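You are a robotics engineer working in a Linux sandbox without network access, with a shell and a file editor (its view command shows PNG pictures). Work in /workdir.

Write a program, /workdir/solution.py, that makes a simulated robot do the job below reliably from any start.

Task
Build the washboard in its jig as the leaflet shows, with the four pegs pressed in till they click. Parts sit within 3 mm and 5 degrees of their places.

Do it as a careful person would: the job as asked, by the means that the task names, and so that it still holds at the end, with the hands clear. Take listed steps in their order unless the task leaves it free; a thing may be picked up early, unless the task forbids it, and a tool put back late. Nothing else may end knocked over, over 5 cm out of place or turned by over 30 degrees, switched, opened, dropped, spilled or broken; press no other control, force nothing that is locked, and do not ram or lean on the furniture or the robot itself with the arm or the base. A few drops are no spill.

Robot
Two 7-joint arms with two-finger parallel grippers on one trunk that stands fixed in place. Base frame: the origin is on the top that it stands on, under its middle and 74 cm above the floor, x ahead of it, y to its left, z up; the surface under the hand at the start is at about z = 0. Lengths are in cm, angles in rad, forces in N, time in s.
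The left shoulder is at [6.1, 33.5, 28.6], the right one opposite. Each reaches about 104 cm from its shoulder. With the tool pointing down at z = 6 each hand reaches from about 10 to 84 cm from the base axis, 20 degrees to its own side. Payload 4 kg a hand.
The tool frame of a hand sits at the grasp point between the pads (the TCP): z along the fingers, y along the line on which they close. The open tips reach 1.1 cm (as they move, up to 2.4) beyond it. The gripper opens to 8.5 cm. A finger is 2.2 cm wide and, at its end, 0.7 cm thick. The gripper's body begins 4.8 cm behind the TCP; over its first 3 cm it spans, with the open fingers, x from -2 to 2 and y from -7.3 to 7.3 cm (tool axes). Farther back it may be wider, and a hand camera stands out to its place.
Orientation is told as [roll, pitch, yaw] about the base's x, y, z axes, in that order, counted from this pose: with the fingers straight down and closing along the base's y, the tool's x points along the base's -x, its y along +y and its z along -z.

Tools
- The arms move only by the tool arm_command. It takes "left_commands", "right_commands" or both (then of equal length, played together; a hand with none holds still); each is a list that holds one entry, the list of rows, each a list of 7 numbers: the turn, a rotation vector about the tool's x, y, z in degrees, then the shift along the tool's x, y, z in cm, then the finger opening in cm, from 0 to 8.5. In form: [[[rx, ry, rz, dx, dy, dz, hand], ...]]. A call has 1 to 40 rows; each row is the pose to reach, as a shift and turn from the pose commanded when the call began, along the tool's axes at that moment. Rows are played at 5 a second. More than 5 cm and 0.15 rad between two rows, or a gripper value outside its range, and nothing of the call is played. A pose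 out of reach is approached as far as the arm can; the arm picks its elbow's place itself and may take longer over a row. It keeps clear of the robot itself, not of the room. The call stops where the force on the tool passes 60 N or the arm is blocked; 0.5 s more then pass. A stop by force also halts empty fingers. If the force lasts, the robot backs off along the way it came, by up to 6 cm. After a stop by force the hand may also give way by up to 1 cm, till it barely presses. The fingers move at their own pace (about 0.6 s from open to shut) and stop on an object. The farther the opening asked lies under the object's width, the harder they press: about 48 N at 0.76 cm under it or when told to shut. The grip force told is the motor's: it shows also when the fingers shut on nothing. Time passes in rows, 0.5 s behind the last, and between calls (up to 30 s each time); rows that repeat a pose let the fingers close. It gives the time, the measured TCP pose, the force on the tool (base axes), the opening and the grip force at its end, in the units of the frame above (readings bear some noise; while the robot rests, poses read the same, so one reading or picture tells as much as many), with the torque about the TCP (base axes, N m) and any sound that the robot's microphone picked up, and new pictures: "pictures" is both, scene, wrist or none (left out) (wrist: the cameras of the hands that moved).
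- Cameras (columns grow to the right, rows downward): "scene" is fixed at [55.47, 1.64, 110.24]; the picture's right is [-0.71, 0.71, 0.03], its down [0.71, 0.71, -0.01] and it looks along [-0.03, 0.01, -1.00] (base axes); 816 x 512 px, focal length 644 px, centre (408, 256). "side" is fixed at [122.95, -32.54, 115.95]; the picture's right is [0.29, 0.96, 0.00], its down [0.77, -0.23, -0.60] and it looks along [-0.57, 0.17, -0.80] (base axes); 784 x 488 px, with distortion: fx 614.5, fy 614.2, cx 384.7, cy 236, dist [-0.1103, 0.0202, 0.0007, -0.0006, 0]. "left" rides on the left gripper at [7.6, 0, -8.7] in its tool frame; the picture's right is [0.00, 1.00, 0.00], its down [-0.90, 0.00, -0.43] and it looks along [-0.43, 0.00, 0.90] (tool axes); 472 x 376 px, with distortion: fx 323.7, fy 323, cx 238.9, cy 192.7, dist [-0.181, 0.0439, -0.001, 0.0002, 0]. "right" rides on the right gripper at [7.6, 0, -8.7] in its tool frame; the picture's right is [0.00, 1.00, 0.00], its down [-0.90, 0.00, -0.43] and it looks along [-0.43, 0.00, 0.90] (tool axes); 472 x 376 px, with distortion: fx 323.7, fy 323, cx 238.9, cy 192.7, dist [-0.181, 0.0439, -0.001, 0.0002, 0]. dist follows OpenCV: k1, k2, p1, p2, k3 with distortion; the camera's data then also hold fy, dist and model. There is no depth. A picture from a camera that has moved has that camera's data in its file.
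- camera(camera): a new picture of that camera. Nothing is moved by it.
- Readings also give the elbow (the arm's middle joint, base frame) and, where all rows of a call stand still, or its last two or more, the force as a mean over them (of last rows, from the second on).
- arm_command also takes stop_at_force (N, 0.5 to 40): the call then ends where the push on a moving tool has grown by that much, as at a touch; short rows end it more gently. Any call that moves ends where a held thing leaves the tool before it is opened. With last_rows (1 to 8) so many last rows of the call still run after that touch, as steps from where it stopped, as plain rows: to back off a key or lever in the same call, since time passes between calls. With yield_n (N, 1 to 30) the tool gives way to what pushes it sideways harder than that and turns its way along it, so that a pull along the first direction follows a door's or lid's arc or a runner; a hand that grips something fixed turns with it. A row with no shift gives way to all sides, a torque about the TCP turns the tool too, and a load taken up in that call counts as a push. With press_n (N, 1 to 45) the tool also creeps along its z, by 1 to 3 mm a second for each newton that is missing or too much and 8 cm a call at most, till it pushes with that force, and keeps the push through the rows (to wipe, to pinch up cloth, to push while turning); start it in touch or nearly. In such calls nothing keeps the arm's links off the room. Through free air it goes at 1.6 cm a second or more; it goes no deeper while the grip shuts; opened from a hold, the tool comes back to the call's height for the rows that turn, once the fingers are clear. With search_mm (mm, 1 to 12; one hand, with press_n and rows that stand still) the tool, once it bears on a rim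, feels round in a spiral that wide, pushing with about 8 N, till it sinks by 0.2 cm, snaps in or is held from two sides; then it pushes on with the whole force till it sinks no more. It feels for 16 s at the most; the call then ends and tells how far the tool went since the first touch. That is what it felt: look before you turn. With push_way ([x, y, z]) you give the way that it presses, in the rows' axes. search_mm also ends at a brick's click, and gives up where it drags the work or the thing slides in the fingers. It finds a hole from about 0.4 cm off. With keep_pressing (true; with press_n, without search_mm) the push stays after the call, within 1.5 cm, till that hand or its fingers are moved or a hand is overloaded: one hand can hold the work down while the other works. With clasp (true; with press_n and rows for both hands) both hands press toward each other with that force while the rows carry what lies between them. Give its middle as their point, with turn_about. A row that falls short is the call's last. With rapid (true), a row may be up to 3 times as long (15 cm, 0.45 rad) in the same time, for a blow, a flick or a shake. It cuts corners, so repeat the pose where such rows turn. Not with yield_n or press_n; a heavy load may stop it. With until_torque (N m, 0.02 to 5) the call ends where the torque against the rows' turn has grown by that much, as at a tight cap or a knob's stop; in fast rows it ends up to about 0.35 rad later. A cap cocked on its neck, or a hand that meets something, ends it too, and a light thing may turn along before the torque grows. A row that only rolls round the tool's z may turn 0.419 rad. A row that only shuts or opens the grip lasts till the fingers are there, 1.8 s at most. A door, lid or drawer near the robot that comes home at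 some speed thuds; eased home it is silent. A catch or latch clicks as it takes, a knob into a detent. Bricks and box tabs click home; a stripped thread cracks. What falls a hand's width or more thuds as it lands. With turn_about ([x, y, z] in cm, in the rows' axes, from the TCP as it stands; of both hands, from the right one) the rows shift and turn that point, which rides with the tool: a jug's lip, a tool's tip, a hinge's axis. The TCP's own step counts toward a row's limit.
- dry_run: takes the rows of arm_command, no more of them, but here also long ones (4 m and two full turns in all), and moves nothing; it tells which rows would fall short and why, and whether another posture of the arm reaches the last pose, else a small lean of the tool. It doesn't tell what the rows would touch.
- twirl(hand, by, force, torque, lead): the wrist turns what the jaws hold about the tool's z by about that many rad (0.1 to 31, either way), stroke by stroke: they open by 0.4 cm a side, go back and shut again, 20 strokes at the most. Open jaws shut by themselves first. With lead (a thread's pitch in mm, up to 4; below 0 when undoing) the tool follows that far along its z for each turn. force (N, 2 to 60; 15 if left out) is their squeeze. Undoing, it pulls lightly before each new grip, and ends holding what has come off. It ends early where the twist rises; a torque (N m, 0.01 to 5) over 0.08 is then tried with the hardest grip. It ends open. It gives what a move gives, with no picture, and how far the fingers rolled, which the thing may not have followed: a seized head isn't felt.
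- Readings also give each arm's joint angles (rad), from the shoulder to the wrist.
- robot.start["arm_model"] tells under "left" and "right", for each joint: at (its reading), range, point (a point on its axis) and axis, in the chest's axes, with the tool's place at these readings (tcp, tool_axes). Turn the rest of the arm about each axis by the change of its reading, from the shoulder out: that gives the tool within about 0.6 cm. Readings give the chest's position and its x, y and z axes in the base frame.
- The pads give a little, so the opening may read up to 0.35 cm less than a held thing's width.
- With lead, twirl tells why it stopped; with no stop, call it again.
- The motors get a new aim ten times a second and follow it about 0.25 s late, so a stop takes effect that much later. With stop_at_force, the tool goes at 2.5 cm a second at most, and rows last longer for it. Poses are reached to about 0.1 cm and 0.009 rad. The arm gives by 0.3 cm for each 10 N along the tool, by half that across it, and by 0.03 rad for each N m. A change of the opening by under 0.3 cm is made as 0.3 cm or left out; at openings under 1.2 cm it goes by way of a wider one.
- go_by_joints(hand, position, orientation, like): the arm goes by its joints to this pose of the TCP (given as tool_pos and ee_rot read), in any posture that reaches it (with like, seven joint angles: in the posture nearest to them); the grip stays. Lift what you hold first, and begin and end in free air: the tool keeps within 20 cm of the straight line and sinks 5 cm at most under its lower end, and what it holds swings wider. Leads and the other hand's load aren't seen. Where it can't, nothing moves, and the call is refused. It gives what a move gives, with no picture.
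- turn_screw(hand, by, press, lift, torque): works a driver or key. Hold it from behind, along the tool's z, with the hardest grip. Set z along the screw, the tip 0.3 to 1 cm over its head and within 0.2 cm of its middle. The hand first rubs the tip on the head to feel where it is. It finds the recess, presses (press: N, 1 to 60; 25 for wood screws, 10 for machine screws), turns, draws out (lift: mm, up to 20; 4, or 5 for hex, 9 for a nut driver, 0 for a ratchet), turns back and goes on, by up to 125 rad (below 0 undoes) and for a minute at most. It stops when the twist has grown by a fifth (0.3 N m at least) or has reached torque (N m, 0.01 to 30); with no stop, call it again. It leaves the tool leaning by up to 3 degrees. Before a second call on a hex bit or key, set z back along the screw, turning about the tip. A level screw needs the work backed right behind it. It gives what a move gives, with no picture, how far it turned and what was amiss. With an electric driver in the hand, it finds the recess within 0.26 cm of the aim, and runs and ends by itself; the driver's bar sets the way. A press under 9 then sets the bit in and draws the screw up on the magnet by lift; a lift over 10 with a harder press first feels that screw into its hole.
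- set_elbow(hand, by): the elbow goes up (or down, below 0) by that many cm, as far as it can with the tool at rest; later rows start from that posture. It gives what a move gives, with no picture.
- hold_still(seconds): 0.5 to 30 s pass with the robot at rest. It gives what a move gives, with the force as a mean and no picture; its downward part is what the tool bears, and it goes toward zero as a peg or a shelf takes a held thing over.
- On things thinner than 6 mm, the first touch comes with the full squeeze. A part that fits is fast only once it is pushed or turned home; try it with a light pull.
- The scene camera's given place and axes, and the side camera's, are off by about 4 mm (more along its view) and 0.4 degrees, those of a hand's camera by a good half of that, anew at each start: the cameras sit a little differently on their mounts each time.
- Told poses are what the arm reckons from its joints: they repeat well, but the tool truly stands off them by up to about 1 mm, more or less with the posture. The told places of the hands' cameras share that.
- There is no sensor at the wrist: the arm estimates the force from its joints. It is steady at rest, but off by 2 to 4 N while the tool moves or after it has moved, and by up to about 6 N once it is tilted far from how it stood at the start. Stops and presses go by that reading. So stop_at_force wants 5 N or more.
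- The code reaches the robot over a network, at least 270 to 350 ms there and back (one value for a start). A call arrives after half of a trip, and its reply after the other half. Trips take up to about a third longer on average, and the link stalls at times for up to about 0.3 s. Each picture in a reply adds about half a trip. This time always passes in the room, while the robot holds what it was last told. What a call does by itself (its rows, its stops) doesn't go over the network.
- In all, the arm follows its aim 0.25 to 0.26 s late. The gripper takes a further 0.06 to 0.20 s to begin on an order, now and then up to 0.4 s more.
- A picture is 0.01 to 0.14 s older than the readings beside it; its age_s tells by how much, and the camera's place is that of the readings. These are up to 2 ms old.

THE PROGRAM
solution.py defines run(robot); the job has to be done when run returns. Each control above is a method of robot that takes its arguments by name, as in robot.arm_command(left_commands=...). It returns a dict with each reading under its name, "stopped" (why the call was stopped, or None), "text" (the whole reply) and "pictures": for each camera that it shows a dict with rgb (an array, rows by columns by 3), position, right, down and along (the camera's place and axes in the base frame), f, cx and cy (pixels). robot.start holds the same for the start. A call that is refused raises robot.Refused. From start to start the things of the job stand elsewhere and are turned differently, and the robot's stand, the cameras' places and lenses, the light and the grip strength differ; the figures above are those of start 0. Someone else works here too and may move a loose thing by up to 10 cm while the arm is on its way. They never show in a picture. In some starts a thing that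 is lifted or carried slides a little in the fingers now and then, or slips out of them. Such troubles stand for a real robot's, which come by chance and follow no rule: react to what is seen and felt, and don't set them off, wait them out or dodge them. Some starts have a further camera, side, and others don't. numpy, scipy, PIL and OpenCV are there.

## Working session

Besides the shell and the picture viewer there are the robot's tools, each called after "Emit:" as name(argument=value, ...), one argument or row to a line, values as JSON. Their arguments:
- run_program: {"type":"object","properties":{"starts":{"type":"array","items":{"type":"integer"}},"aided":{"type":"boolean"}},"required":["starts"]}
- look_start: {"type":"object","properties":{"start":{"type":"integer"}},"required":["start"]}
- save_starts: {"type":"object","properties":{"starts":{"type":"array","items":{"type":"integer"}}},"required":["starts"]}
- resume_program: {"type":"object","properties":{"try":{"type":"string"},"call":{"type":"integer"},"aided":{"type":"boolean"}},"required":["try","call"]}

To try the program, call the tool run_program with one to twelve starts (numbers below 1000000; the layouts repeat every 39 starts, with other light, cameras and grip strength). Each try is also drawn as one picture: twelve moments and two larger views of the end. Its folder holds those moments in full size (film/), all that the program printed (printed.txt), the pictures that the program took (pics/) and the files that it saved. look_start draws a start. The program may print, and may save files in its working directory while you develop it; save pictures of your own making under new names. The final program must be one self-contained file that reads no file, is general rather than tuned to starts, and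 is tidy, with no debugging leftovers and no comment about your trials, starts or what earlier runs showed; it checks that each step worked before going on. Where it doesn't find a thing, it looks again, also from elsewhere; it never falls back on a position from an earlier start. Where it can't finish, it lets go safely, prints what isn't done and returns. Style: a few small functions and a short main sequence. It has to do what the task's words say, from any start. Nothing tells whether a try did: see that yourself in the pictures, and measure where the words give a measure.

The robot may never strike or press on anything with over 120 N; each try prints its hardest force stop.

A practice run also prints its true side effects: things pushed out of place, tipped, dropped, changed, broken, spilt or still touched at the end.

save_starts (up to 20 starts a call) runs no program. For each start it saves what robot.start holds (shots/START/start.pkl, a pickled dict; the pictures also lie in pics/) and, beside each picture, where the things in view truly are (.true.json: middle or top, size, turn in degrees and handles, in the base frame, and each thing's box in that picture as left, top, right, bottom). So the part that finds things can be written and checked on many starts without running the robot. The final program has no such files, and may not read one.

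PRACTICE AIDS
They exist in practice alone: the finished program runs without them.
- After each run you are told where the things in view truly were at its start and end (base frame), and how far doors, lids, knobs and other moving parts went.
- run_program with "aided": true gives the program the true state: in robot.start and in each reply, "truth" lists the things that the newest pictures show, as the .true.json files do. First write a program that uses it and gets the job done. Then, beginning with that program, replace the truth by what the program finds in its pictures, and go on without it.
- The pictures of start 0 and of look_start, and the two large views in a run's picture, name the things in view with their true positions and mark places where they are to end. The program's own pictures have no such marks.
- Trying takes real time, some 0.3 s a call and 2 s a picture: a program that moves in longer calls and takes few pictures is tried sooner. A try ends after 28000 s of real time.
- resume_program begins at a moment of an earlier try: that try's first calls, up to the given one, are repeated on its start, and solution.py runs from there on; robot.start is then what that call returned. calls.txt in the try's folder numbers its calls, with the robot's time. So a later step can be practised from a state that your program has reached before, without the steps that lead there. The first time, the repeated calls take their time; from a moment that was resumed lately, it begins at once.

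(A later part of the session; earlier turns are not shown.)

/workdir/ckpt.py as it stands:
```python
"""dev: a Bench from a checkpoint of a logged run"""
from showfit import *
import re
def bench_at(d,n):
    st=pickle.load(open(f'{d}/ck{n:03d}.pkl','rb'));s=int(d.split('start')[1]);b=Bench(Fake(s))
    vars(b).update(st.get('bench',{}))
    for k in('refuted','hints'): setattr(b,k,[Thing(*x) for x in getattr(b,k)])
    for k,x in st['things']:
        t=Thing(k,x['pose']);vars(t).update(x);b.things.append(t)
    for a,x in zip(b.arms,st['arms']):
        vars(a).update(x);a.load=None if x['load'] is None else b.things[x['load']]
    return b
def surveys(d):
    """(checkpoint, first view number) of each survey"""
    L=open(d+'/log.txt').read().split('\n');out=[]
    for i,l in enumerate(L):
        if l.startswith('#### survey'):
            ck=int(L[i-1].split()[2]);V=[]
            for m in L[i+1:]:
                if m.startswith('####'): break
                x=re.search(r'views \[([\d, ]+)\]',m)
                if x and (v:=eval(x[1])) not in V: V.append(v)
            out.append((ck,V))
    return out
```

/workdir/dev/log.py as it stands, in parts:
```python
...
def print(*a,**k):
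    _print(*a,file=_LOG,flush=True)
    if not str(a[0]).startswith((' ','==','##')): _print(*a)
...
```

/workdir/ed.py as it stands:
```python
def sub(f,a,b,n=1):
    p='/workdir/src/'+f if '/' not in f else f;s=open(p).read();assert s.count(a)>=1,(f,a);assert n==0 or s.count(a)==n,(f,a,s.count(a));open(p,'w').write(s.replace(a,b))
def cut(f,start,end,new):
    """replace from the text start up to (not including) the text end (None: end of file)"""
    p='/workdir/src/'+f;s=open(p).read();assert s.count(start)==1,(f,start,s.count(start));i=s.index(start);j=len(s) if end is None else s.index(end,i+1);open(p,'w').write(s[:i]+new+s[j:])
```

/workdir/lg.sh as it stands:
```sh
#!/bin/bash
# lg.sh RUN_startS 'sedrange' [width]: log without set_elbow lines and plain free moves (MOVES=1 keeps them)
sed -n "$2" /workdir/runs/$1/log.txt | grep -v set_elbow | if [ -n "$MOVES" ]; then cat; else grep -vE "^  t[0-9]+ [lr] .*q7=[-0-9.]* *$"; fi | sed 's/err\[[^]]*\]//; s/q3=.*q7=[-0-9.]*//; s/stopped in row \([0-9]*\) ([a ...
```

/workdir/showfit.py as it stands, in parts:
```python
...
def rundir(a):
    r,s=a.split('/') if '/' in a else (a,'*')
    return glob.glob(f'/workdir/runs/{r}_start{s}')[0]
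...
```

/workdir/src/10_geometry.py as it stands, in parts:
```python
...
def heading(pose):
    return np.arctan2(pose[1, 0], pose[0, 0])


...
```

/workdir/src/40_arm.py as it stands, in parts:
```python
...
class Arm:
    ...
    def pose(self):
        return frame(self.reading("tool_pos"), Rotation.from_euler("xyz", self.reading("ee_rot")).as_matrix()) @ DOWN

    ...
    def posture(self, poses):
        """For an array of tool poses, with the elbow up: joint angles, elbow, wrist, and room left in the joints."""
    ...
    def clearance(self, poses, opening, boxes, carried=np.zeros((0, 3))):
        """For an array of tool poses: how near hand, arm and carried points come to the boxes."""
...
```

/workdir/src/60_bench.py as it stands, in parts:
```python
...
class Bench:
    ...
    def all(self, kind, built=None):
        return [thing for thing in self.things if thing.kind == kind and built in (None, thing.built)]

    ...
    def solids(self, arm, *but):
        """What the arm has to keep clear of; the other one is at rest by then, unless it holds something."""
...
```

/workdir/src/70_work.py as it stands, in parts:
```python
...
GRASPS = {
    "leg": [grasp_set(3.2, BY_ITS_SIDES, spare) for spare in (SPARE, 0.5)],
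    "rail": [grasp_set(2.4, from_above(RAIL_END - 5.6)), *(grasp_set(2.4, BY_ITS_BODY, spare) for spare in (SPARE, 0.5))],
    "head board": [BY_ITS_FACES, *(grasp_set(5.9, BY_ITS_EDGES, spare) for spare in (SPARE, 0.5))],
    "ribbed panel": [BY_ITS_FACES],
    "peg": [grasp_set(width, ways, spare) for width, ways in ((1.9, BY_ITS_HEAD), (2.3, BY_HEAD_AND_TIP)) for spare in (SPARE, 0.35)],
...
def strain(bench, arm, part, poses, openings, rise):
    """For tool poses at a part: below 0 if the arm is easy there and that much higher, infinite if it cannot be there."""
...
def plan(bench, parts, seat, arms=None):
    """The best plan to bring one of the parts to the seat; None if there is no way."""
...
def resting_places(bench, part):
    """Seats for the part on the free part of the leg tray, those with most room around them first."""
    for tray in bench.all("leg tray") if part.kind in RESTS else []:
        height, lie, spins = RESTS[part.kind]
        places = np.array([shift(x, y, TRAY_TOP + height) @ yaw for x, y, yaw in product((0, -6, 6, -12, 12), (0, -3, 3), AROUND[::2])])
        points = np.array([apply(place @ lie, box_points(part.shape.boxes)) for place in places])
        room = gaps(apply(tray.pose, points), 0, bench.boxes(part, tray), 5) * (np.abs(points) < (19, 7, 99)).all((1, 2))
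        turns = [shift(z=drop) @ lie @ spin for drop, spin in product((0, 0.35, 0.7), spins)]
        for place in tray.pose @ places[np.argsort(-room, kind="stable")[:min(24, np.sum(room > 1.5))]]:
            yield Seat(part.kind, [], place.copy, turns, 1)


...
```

```bash
cd /workdir && show(){ n=$(grep -n "$2" runs/$1/log.txt | head -1 | cut -d: -f1); echo "--- $1"; ./lg.sh $1 "$((n-$3)),$((n+${4:-0}))p" 200; }; show 031_start147 "fingers met" 8; grep -A3 "PICK leg" runs/031_start147/log.txt | grep -E "PICK|sup" | cut -c1-170; show 031_start115 "fingers met" 8;  grep "PICK leg" runs/031_start115/log.txt | cut -c1-170; show 030_start100 "fingers met" 8; show 031_start135 "there is no" 12; grep -E "PICK peg|peg AT" runs/031_start135/log.txt | sed 's/views.*sup/sup/; s/delta.*//' | cut -c1-170
```

```text
--- 031_start147
 fit#1 leg BEST sup 0.86 -> [58.38 2.50 1.84 | -0.9 -0.5 86.1] delta [0.12 0.07 -0.00 | -0.3 0.0 0.1]
 PICK leg right slant 0 w4.4 [58.38 2.50 1.84 | -0.9 -0.5 86.1] [58.35 2.50 3.50 | lean -0.3 -0.9 yaw 86.1]
 fit#2 leg sup 0.71 -> [58.38 2.49 1.84 | -0.9 -0.5 86.2] delta [0.00 -0.01 -0.00 | 0.0 -0.0 0.0]
 t110 r n18 [58.37 2.43 5.03 | lean -0.3 -0.5 yaw 86.0] F[0.6, 0.7, 2.1] gap 4.44/0 {sf10} TOUCH 17
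the fingers met something beside the leg
    PICK leg right slant 0 w4.4 [58.38 2.50 1.84 | -0.9 -0.5 86.1] [58.35 2.50 3.50 | lean -0.3 -0.9 yaw 86.1]
    fit#2 leg  views [13] sup 0.71 -> [58.38 2.49 1.84 | -0.9 -0.5 86.2] delta [0.00 -0.01 -0.00 | 0.0 -0.0 0.0]
    PICK leg left slant 0 w4.4 [56.13 -0.95 1.84 | 0.2 0.4 86.5] [55.91 -4.93 4.41 | lean -0.1 0.4 yaw 86.5]
    PICK leg right slant 0 w4.4 [51.95 2.92 1.89 | -0.2 -0.3 86.0] [51.94 2.91 3.54 | lean 0.1 -0.3 yaw -94.0]
    fit#89 leg  views [125] sup 0.97 -> [51.91 2.91 1.89 | -0.2 -0.3 86.0] delta [-0.04 -0.01 -0.00 | 0.0 -0.0 0.0]
--- 031_start115
 fit#89 leg BEST sup 0.81 -> [59.15 -1.34 1.74 | -0.1 -0.0 86.8] delta [0.06 0.07 -0.05 | -0.0 0.1 -0.1]
 PICK leg left slant 0 w4.4 [59.15 -1.34 1.74 | -0.1 -0.0 86.8] [59.15 -1.34 3.40 | lean -0.1 -0.1 yaw 86.8]
 fit#90 leg sup 0.75 -> [59.14 -1.34 1.74 | -0.1 -0.1 86.8] delta [-0.01 0.00 0.00 | 0.0 -0.0 -0.0]
 t740 l n18 [59.28 -1.40 4.30 | lean 0.1 -0.4 yaw 86.7] F[-1.0, 0.4, 0.4] gap 4.44/0 {sf10} TOUCH 18
the fingers met something beside the leg
    PICK leg left slant 0 w4.4 [65.67 10.21 1.78 | -0.0 0.1 83.1] [65.68 10.21 3.43 | lean -0.1 0.0 yaw -96.9]
    PICK leg left slant 0 w4.4 [66.57 6.58 1.83 | 1.0 0.8 86.0] [66.61 6.58 3.48 | lean 0.2 1.2 yaw -94.0]
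    PICK leg left slant 0 w4.4 [59.15 -1.34 1.74 | -0.1 -0.0 86.8] [59.15 -1.34 3.40 | lean -0.1 -0.1 yaw 86.8]
    PICK leg right slant 0 w4.4 [63.88 -2.82 1.74 | -0.1 -0.1 86.0] [63.88 -2.82 3.39 | lean -0.0 -0.2 yaw 86.0]
--- 030_start100
 fit#75 leg BEST sup 0.87 -> [66.48 4.84 1.51 | -14.0 14.0 -89.7] delta [0.00 -0.03 0.00 | -0.0 -0.5 -0.2]
 PICK leg left slant 14 w4.4 [66.48 4.84 1.51 | -14.0 14.0 -89.7] [67.10 9.40 3.30 | lean -14.5 17.6 yaw 91.8]
 fit#76 leg sup 0.89 -> [66.47 4.86 1.51 | -14.0 14.0 -89.7] delta [-0.01 0.01 0.00 | 0.0 -0.0 0.0]
 t610 l n18 [67.47 9.33 4.87 | lean -14.5 16.4 yaw 91.8] F[0.5, 1.2, 2.0] gap 4.49/0 {sf10} TOUCH 18
the fingers met something beside the leg
--- 031_start135
 settled miss [0.03 0. 0. 0.03 0. 0. ] feet [46.26 -6.11 20.65 46.26 -6.11 20.65]
 t1183 r n20 [46.30 -6.01 22.13 | lean 0.2 0.1 yaw 120.3] F[0.4, -0.9, 1.0] gap 0.00/33 {sf6} TOUCH 13
 t1186 r n10 [46.43 -5.98 21.54 | lean 0.5 -0.5 yaw 120.3] F[0.1, -1.1, 19.1] gap 0.00/32 {'press_n': 20} heard: snap
== checkpoint 613 ['peg']
#### start_peg peg
 fit#130 peg AT [ 46.43 -42.25 0.5 ] axis [-0. -0. -1.] sup 0.60 -> [46.39 -42.26 1.10 | -12.3 -179.6 0.0] delta [-0.04 -0.01 0.60 | -12.3 -179.6 0.0]
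== checkpoint 619 ['peg']
 DRAG peg False [46.39 -42.26 1.10 | -12.3 -179.6 0.0] by [0. 0. 0.]
there is no peg that a hand can take to its place
    fit#99 peg AT [ 39.88 -29.31   2.9 ] axis [ 0. -0.  1.] sup 0.86 -> [39.99 -29.44 2.18 | 0.0 0.0 -14.2] 
    PICK peg right slant 0 w3.1 [39.99 -29.44 2.18 | 0.0 0.0 -14.2] [39.99 -29.44 4.68 | lean 0.0 0.0 yaw -74.2]
    fit#107 peg AT [ 46.21 -42.31   0.8 ] axis [ 0. -0. -1.] sup 0.68 -> [46.42 -42.29 1.10 | -93.0 154.1 -0.0] 
    fit#108 peg AT [ 60.21 -40.64   0.8 ] axis [-0.31 -0.95 -0.09] sup 0.55 -> [60.20 -40.30 0.99 | 86.6 62.8 -79.4] 
    PICK peg right slant 75 w3.1 [60.20 -40.30 0.99 | 86.6 62.8 -79.4] [59.74 -41.70 2.75 | lean 19.0 -6.2 yaw 71.9]
    fit#116 peg AT [ 46.42 -42.29   0.5 ] axis [ 0. -0. -1.] sup 0.87 -> [46.43 -42.25 1.10 | -84.8 158.8 -0.0] 
    fit#117 peg AT [ 53.21 -32.97   1.7 ] axis [-0.98  0.18 -0.  ] sup 0.76 -> [53.74 -33.06 1.72 | -121.8 11.1 121.8] 
    PICK peg right slant 90 w3.5 [53.74 -33.06 1.72 | -121.8 11.1 121.8] [53.82 -32.59 3.49 | lean -14.8 2.7 yaw 79.6]
    fit#122 peg AT [60.66 -4.77  1.88] axis [ 0.13 -0.99 -0.  ] sup 0.79 -> [60.16 -4.30 1.72 | 63.7 72.7 -63.7] 
    PICK peg right slant 75 w3.1 [60.16 -4.30 1.72 | 63.7 72.7 -63.7] [60.34 -5.61 3.61 | lean 14.9 2.0 yaw 97.6]
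    fit#130 peg AT [ 46.43 -42.25   0.5 ] axis [-0. -0. -1.] sup 0.60 -> [46.39 -42.26 1.10 | -12.3 -179.6 0.0] 
    fit#143 peg AT [ 46.55 -41.64   1.7 ] axis [-0.  0. -1.] sup 0.83 -> [46.42 -42.20 1.10 | -178.6 -22.1 0.0] 
    PICK peg right slant 135 w3.1 [46.42 -42.20 1.10 | -178.6 -22.1 0.0] [46.68 -41.28 2.59 | lean -43.3 12.3 yaw 74.1]
    fit#148 peg AT [60.81 -3.64  2.39] axis [-0. -0. -1.] sup 0.80 -> [61.94 -2.31 1.88 | 166.8 -67.7 -0.0] 
    PICK peg left slant 120 w3.1 [61.94 -2.31 1.88 | 166.8 -67.7 -0.0] [62.29 -0.93 3.06 | lean -58.2 14.7 yaw 75.8]
    fit#153 peg AT [60.58 -4.75  2.05] axis [ 0.13 -0.99 -0.  ] sup 0.79 -> [60.58 -4.10 1.72 | 63.7 72.7 -63.7] 
    PICK peg right slant 75 w3.1 [60.58 -4.10 1.72 | 63.7 72.7 -63.7] [60.75 -5.40 3.61 | lean 14.9 2.0 yaw -82.4]
```

```bash
cd /workdir && cat > t_x.py <<'E'
from ckpt import *
d=rundir('031/135');b=bench_at(d,619)
peg=b.all('peg',False)[0];print(peg.pose[:3,3],[t.kind for t in b.things if not t.built])
for grasps,costs,op in GRASPS['peg']:
  for arm in b.arms:
    st=strain(b,arm,peg,peg.pose@grasps,op,4);ok=np.isfinite(st)
    sl=np.degrees(np.arccos(np.clip(-grasps[:,2,2],-1,1))).round()
    print(op,arm.hand,ok.sum(),Counter(sl[ok].astype(int).tolist()))
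n=0
for rest in resting_places(b,peg):
    n+=1
    if n in(1,2,7,13,20): t=time.time();c=plan(b,[peg],rest);print(rest.where()[:3,3],bool(c),time.time()-t)
print(n)
E
OMP_NUM_THREADS=1 python3 t_x.py; cat t_pegplan.py
```

```text
[ 46.39 -42.26   1.1 ] ['jig', 'leaflet', 'rail tray', 'panel tray', 'leg tray', 'peg']
(1.9, 3.0999999999999996) left 6 Counter({150: 6})
(1.9, 3.0999999999999996) right 130 Counter({165: 105, 150: 24, 135: 1})
(1.9, 2.25) left 6 Counter({150: 6})
(1.9, 2.25) right 147 Counter({165: 120, 150: 24, 135: 3})
(2.3, 3.5) left 0 Counter()
(2.3, 3.5) right 0 Counter()
(2.3, 2.65) left 0 Counter()
(2.3, 2.65) right 0 Counter()
[60.54 -4.15  1.74] False 0.49956655502319336
[60.54 -4.15  1.74] False 2.002761125564575
[60.54 -4.15  1.74] False 2.178556203842163
[57.57 -4.53  1.74] False 0.8294732570648193
[57.57 -4.53  1.74] False 2.0768370628356934
24
"""which lying pegs have no plan? every loose peg of every layout, with axis headings that do not intersect anything"""
from offline import *
from multiprocessing import Pool
def setup(s):
    b=Bench(Fake(s));P=true_poses(s)
    for k,p,t in P:
        if k in('jig','leaflet','rail tray','leg tray'): b.things.append(Thing(k,p))
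    jig=b.all('jig')[0];B=[Thing('leg',jig.pose@shift(z=z)) for z in (2,17)]+[Thing('rail',jig.pose@shift(x,z=9.5)) for x in MORTISES]
    B+=[Thing('head board',jig.pose@shift(-11.6,z=9.45)),Thing('ribbed panel',jig.pose@shift(3.75,z=9.45))]
    for t in B: t.built=True
    b.things+=B
    for a in b.arms: a.aim=b.lookout(a,0)
    return b,P,[Thing('hole',r.pose@shift(z=RAIL_END)) for r in b.all('rail')]
def job(s):
    b,P,holes=setup(s);out=[]
    for k,p,t in P:
        if k!='peg' or t['tilt']<5: continue
        res=''
        for yaw in ([t['yaw']+90*k for k in range(4)] if t['tilt']<170 else [0]):
            pose=frame(t['centre'])@turn(z=np.radians(yaw))@turn(y=np.radians(t['tilt']));pose=at_rest(pose,b.boxes());peg=Thing('peg',pose,True)
            pts=apply(pose,peg.shape.edges[:,0])
            if gaps(pts[None],0,b.boxes())[0]<-.12: res+='x';continue
            b.things.append(peg);hole=holes[s%4]
            seat=in_hole(hole)
            if plan(b,[peg],seat): res+='D'
            else:
                res+='L' if any(plan(b,[peg],r) for r in list(resting_places(b,peg))[:12:2]) else '-'
            b.things.remove(peg)
        out.append('%s t%d %s'%(apply(inv(b.all('rail tray')[0].pose),t['centre']).round(1).tolist() if '-' in res else '',t['tilt'],res))
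    return '%d: '%s+' |'.join(out)
if __name__=='__main__':
    with Pool(2) as P:
        for o in P.imap(job,[int(a) for a in sys.argv[1:]] or range(39)): print(o,flush=True)
```

```bash
cd /workdir && cat > t_x.py <<'E'
from ckpt import *
d=rundir('031/135');b=bench_at(d,619)
peg=b.all('peg',False)[0];arm=b.arms[1]
grasps,costs,op=GRASPS['peg'][0]
st=strain(b,arm,peg,peg.pose@grasps,op,4);sl=np.degrees(np.arccos(np.clip(-grasps[:,2,2],-1,1))).round()
K=np.flatnonzero(np.isfinite(st)&(sl<160))
for k in K[:25:2]:
    t=peg.pose@grasps[k];print(sl[k],'cost %.2f'%costs[k],'z',t[:3,2],'x',t[:3,0],t[:3,3])
for rest in list(resting_places(b,peg))[:12]:
    goals=rest.where()@np.array(rest.turns);res=Counter()
    for k in K:
        tools=goals@grasps[k];able=(tools[:,2,2]<.05)&(np.abs(tools[:,2,1])<.45)
        room=arm.posture(tools)[3]>0;free=arm.clearance(tools,op[1],b.solids(arm,peg))>.02
        res['able']+=able.sum();res['room']+=(able&room).sum();res['free']+=(able&free).sum();res['both']+=(able&free&room).sum()
    print(rest.where()[:3,3],np.degrees(heading(rest.where())).round(),{k:int(v) for k,v in res.items()})
E
OMP_NUM_THREADS=1 python3 t_x.py
```

```text
135.0 cost 0.81 z [-0.65  0.27 -0.71] x [ 0.65 -0.27 -0.71] [ 47.26 -42.63   2.59]
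150.0 cost 0.81 z [ 0.19 -0.46 -0.87] x [-0.33  0.8  -0.5 ] [ 46.23 -41.87   2.77]
150.0 cost 0.81 z [ 0.06 -0.5  -0.87] x [-0.11  0.86 -0.5 ] [ 46.33 -41.85   2.77]
150.0 cost 0.81 z [-0.07 -0.5  -0.87] x [ 0.12  0.86 -0.5 ] [ 46.44 -41.85   2.77]
150.0 cost 0.81 z [-0.19 -0.46 -0.87] x [ 0.34  0.8  -0.5 ] [ 46.55 -41.87   2.77]
150.0 cost 0.81 z [-0.31 -0.39 -0.87] x [ 0.53  0.68 -0.5 ] [ 46.64 -41.93   2.77]
150.0 cost 0.81 z [-0.4  -0.3  -0.87] x [ 0.69  0.52 -0.5 ] [ 46.72 -42.01   2.77]
150.0 cost 0.81 z [-0.46 -0.19 -0.87] x [ 0.8   0.33 -0.5 ] [ 46.77 -42.1    2.77]
150.0 cost 0.81 z [-0.5   0.07 -0.87] x [ 0.86 -0.12 -0.5 ] [ 46.8  -42.32   2.77]
150.0 cost 0.81 z [-0.39  0.31 -0.87] x [ 0.68 -0.53 -0.5 ] [ 46.72 -42.51   2.77]
150.0 cost 0.81 z [-0.3   0.4  -0.87] x [-0.52  0.69  0.5 ] [ 46.64 -42.59   2.77]
150.0 cost 0.81 z [ 0.31  0.39 -0.87] x [0.53 0.68 0.5 ] [ 46.13 -42.59   2.77]
150.0 cost 0.81 z [ 0.4   0.3  -0.87] x [0.69 0.52 0.5 ] [ 46.05 -42.51   2.77]
[60.54 -4.15  1.74] -83.0 {'able': 225, 'room': 3, 'free': 0, 'both': 0}
[60.54 -4.15  1.74] -53.0 {'able': 225, 'room': 225, 'free': 0, 'both': 0}
[60.54 -4.15  1.74] -23.0 {'able': 225, 'room': 177, 'free': 0, 'both': 0}
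[60.54 -4.15  1.74] 7.0 {'able': 225, 'room': 3, 'free': 0, 'both': 0}
[60.54 -4.15  1.74] 37.0 {'able': 225, 'room': 0, 'free': 0, 'both': 0}
[60.54 -4.15  1.74] 67.0 {'able': 225, 'room': 78, 'free': 1, 'both': 1}
[60.54 -4.15  1.74] 97.0 {'able': 225, 'room': 180, 'free': 1, 'both': 1}
[60.54 -4.15  1.74] 127.0 {'able': 225, 'room': 78, 'free': 1, 'both': 1}
[60.54 -4.15  1.74] 157.0 {'able': 225, 'room': 0, 'free': 1, 'both': 0}
[60.54 -4.15  1.74] -173.0 {'able': 225, 'room': 0, 'free': 1, 'both': 0}
[60.54 -4.15  1.74] -143.0 {'able': 225, 'room': 0, 'free': 1, 'both': 0}
[60.54 -4.15  1.74] -113.0 {'able': 225, 'room': 0, 'free': 0, 'both': 0}
```

```bash
cd /workdir && python3 - <<'E'
from ed import *
sub('70_work.py','product((0, 0.35, 0.7), spins)','product((0, 0.35, 0.7, 1.05), spins)')
E
OMP_NUM_THREADS=1 python3 t_x.py | tail -12;  show(){ n=$(grep -n "$2" runs/$1/log.txt | head -1 | cut -d: -f1); echo "--- $1"; ./lg.sh $1 "$((n-$3)),$((n+${4:-0}))p" 260; }; show 031_start114 "rail did not come" 9; MOVES=1 show 031_start114 "out of reach$" 6 3
```

```text
[60.54 -4.15  1.74] -83.0 {'able': 300, 'room': 4, 'free': 0, 'both': 0}
[60.54 -4.15  1.74] -53.0 {'able': 300, 'room': 300, 'free': 0, 'both': 0}
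[60.54 -4.15  1.74] -23.0 {'able': 300, 'room': 236, 'free': 0, 'both': 0}
[60.54 -4.15  1.74] 7.0 {'able': 300, 'room': 4, 'free': 0, 'both': 0}
[60.54 -4.15  1.74] 37.0 {'able': 300, 'room': 0, 'free': 0, 'both': 0}
[60.54 -4.15  1.74] 67.0 {'able': 300, 'room': 104, 'free': 17, 'both': 2}
[60.54 -4.15  1.74] 97.0 {'able': 300, 'room': 240, 'free': 17, 'both': 17}
[60.54 -4.15  1.74] 127.0 {'able': 300, 'room': 104, 'free': 17, 'both': 2}
[60.54 -4.15  1.74] 157.0 {'able': 300, 'room': 0, 'free': 17, 'both': 0}
[60.54 -4.15  1.74] -173.0 {'able': 300, 'room': 0, 'free': 17, 'both': 0}
[60.54 -4.15  1.74] -143.0 {'able': 300, 'room': 0, 'free': 2, 'both': 0}
[60.54 -4.15  1.74] -113.0 {'able': 300, 'room': 0, 'free': 0, 'both': 0}
--- 031_start114
 t523 l n8 [37.37 7.83 7.55 | lean -0.8 46.2 yaw 178.4] F[0.8, 1.8, -0.9] gap 2.39/42 {sf30} 
 fit#63 rail INHAND sup 0.20 -> [33.91 7.91 7.19 | 80.2 81.3 58.7] delta [-0.00 -0.00 0.01 | 0.0 0.1 -0.0]
 fit#64 rail INHAND sup 0.21 -> [33.94 7.91 9.19 | 80.2 81.3 58.7] delta [-0.01 0.00 0.00 | 0.1 0.1 -0.0]
 fit#65 rail INHAND sup 0.18 -> [33.94 7.93 11.17 | 80.2 81.3 58.6] delta [-0.02 0.00 0.00 | 0.1 0.0 -0.0]
 t534 l n27 [37.39 7.76 3.51 | lean -0.8 46.4 yaw 178.4] F[-1.4, 1.4, 1.9] gap 2.39/42 {sf8} 
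the rail did not come up with the hand
--- 031_start114
 t536 l n3 [37.40 7.77 3.52 | lean -0.9 46.1 yaw 178.3] F[-0.1, 1.7, 2.5] gap 3.60/0 
 t538 l n4 [37.35 7.80 9.52 | lean -0.9 46.1 yaw 178.3] F[0.8, 1.6, -0.2] gap 3.60/0 
the rail did not come up with the hand
 t540 l n9 [37.39 7.83 32.05 | lean -0.8 46.0 yaw 178.3] F[0.0, 0.7, -1.0] gap 3.60/0 
 t542 l n12 [37.35 7.75 33.16 | lean -0.9 46.1 yaw 178.3] F[0.5, 1.8, 1.3] gap 3.60/0 left hand out of reach, approached as far as the arm can: row 1 (row 1: joint 6 at its end (1 is at the shoulder); short by 0.4 cm and 0.0 rad)
 t543 l n1 [37.38 7.83 31.97 | lean -0.4 46.2 yaw 177.7] F[0.9, 1.2, 2.2] gap 3.60/0 
the left arm was stopped on its way: out of reach
 t544 l n5 [37.12 7.99 33.72 | lean -0.8 45.6 yaw 178.1] F[-0.3, 0.7, 0.5] gap 3.60/0 left hand out of reach, approached as far as the arm can: row 1 (row 1: joint 6 at its end (1 is at the shoulder); short by 0.7 cm and 0.0 rad)
 t547 go_by_joints left q3=-0.02 [42.0, 36.02, 40.08] [10.71, 34.01, 70.4] None 
 t548 l n2 [42.02 35.99 39.92 | lean 0.2 -0.4 yaw -90.0] F[0.7, 1.1, -0.4] gap 3.60/0 
```

```bash
cd /workdir && ls && wc -l src/*.py && cat build.sh && diff -r src src_good1
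```

```text
__pycache__
ba1.py
build.sh
ckpt.py
dev
ed.py
kin.py
lg.sh
lib0.py
mkdrop.py
mont.py
offline.py
padfit.py
pics
resume.sh
runs
shots
showfit.py
smoke.py
solution.py
src
src_good1
src_old1
src_old2
src_old3
start0
t_92.py
t_board.py
t_built.py
t_chg.py
t_ck.py
t_cue.py
t_depth.py
t_fall.py
t_fallviews.py
t_find.py
t_first.py
t_guess.py
t_headplan.py
t_inhand.py
t_leaf.py
t_off.py
t_pads.py
t_peg.py
t_peg2.py
t_peg3.py
t_peg4.py
t_peg5.py
t_pegcheck.py
t_pegchroma.py
t_pegcmp.py
t_pegcol.py
t_pegfar.py
t_pegnear.py
t_pegnear2.py
t_pegnear3.py
t_pegplan.py
t_pegset.py
t_pegshape.py
t_pegshow.py
t_pegtint.py
t_pegviews.py
t_probe.py
t_scan.py
t_sits.py
t_spots.py
t_stock.py
t_survey.py
t_vis.py
t_wall.py
t_x.py
tr.py
v
vis0.py
  149 src/10_geometry.py
  194 src/20_shapes.py
  196 src/30_camera.py
  244 src/40_arm.py
  228 src/50_find.py
  266 src/60_bench.py
  439 src/70_work.py
   41 src/80_pegs.py
  131 src/90_main.py
 1888 total
#!/bin/bash
cd /workdir; cat src/[0-9]*.py "$@" > solution.py; python3 -m py_compile solution.py && wc -l solution.py
diff -r src/70_work.py src_good1/70_work.py
221c221
<         turns = [shift(z=drop) @ lie @ spin for drop, spin in product((0, 0.35, 0.7, 1.05), spins)]
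---
>         turns = [shift(z=drop) @ lie @ spin for drop, spin in product((0, 0.35, 0.7), spins)]
```

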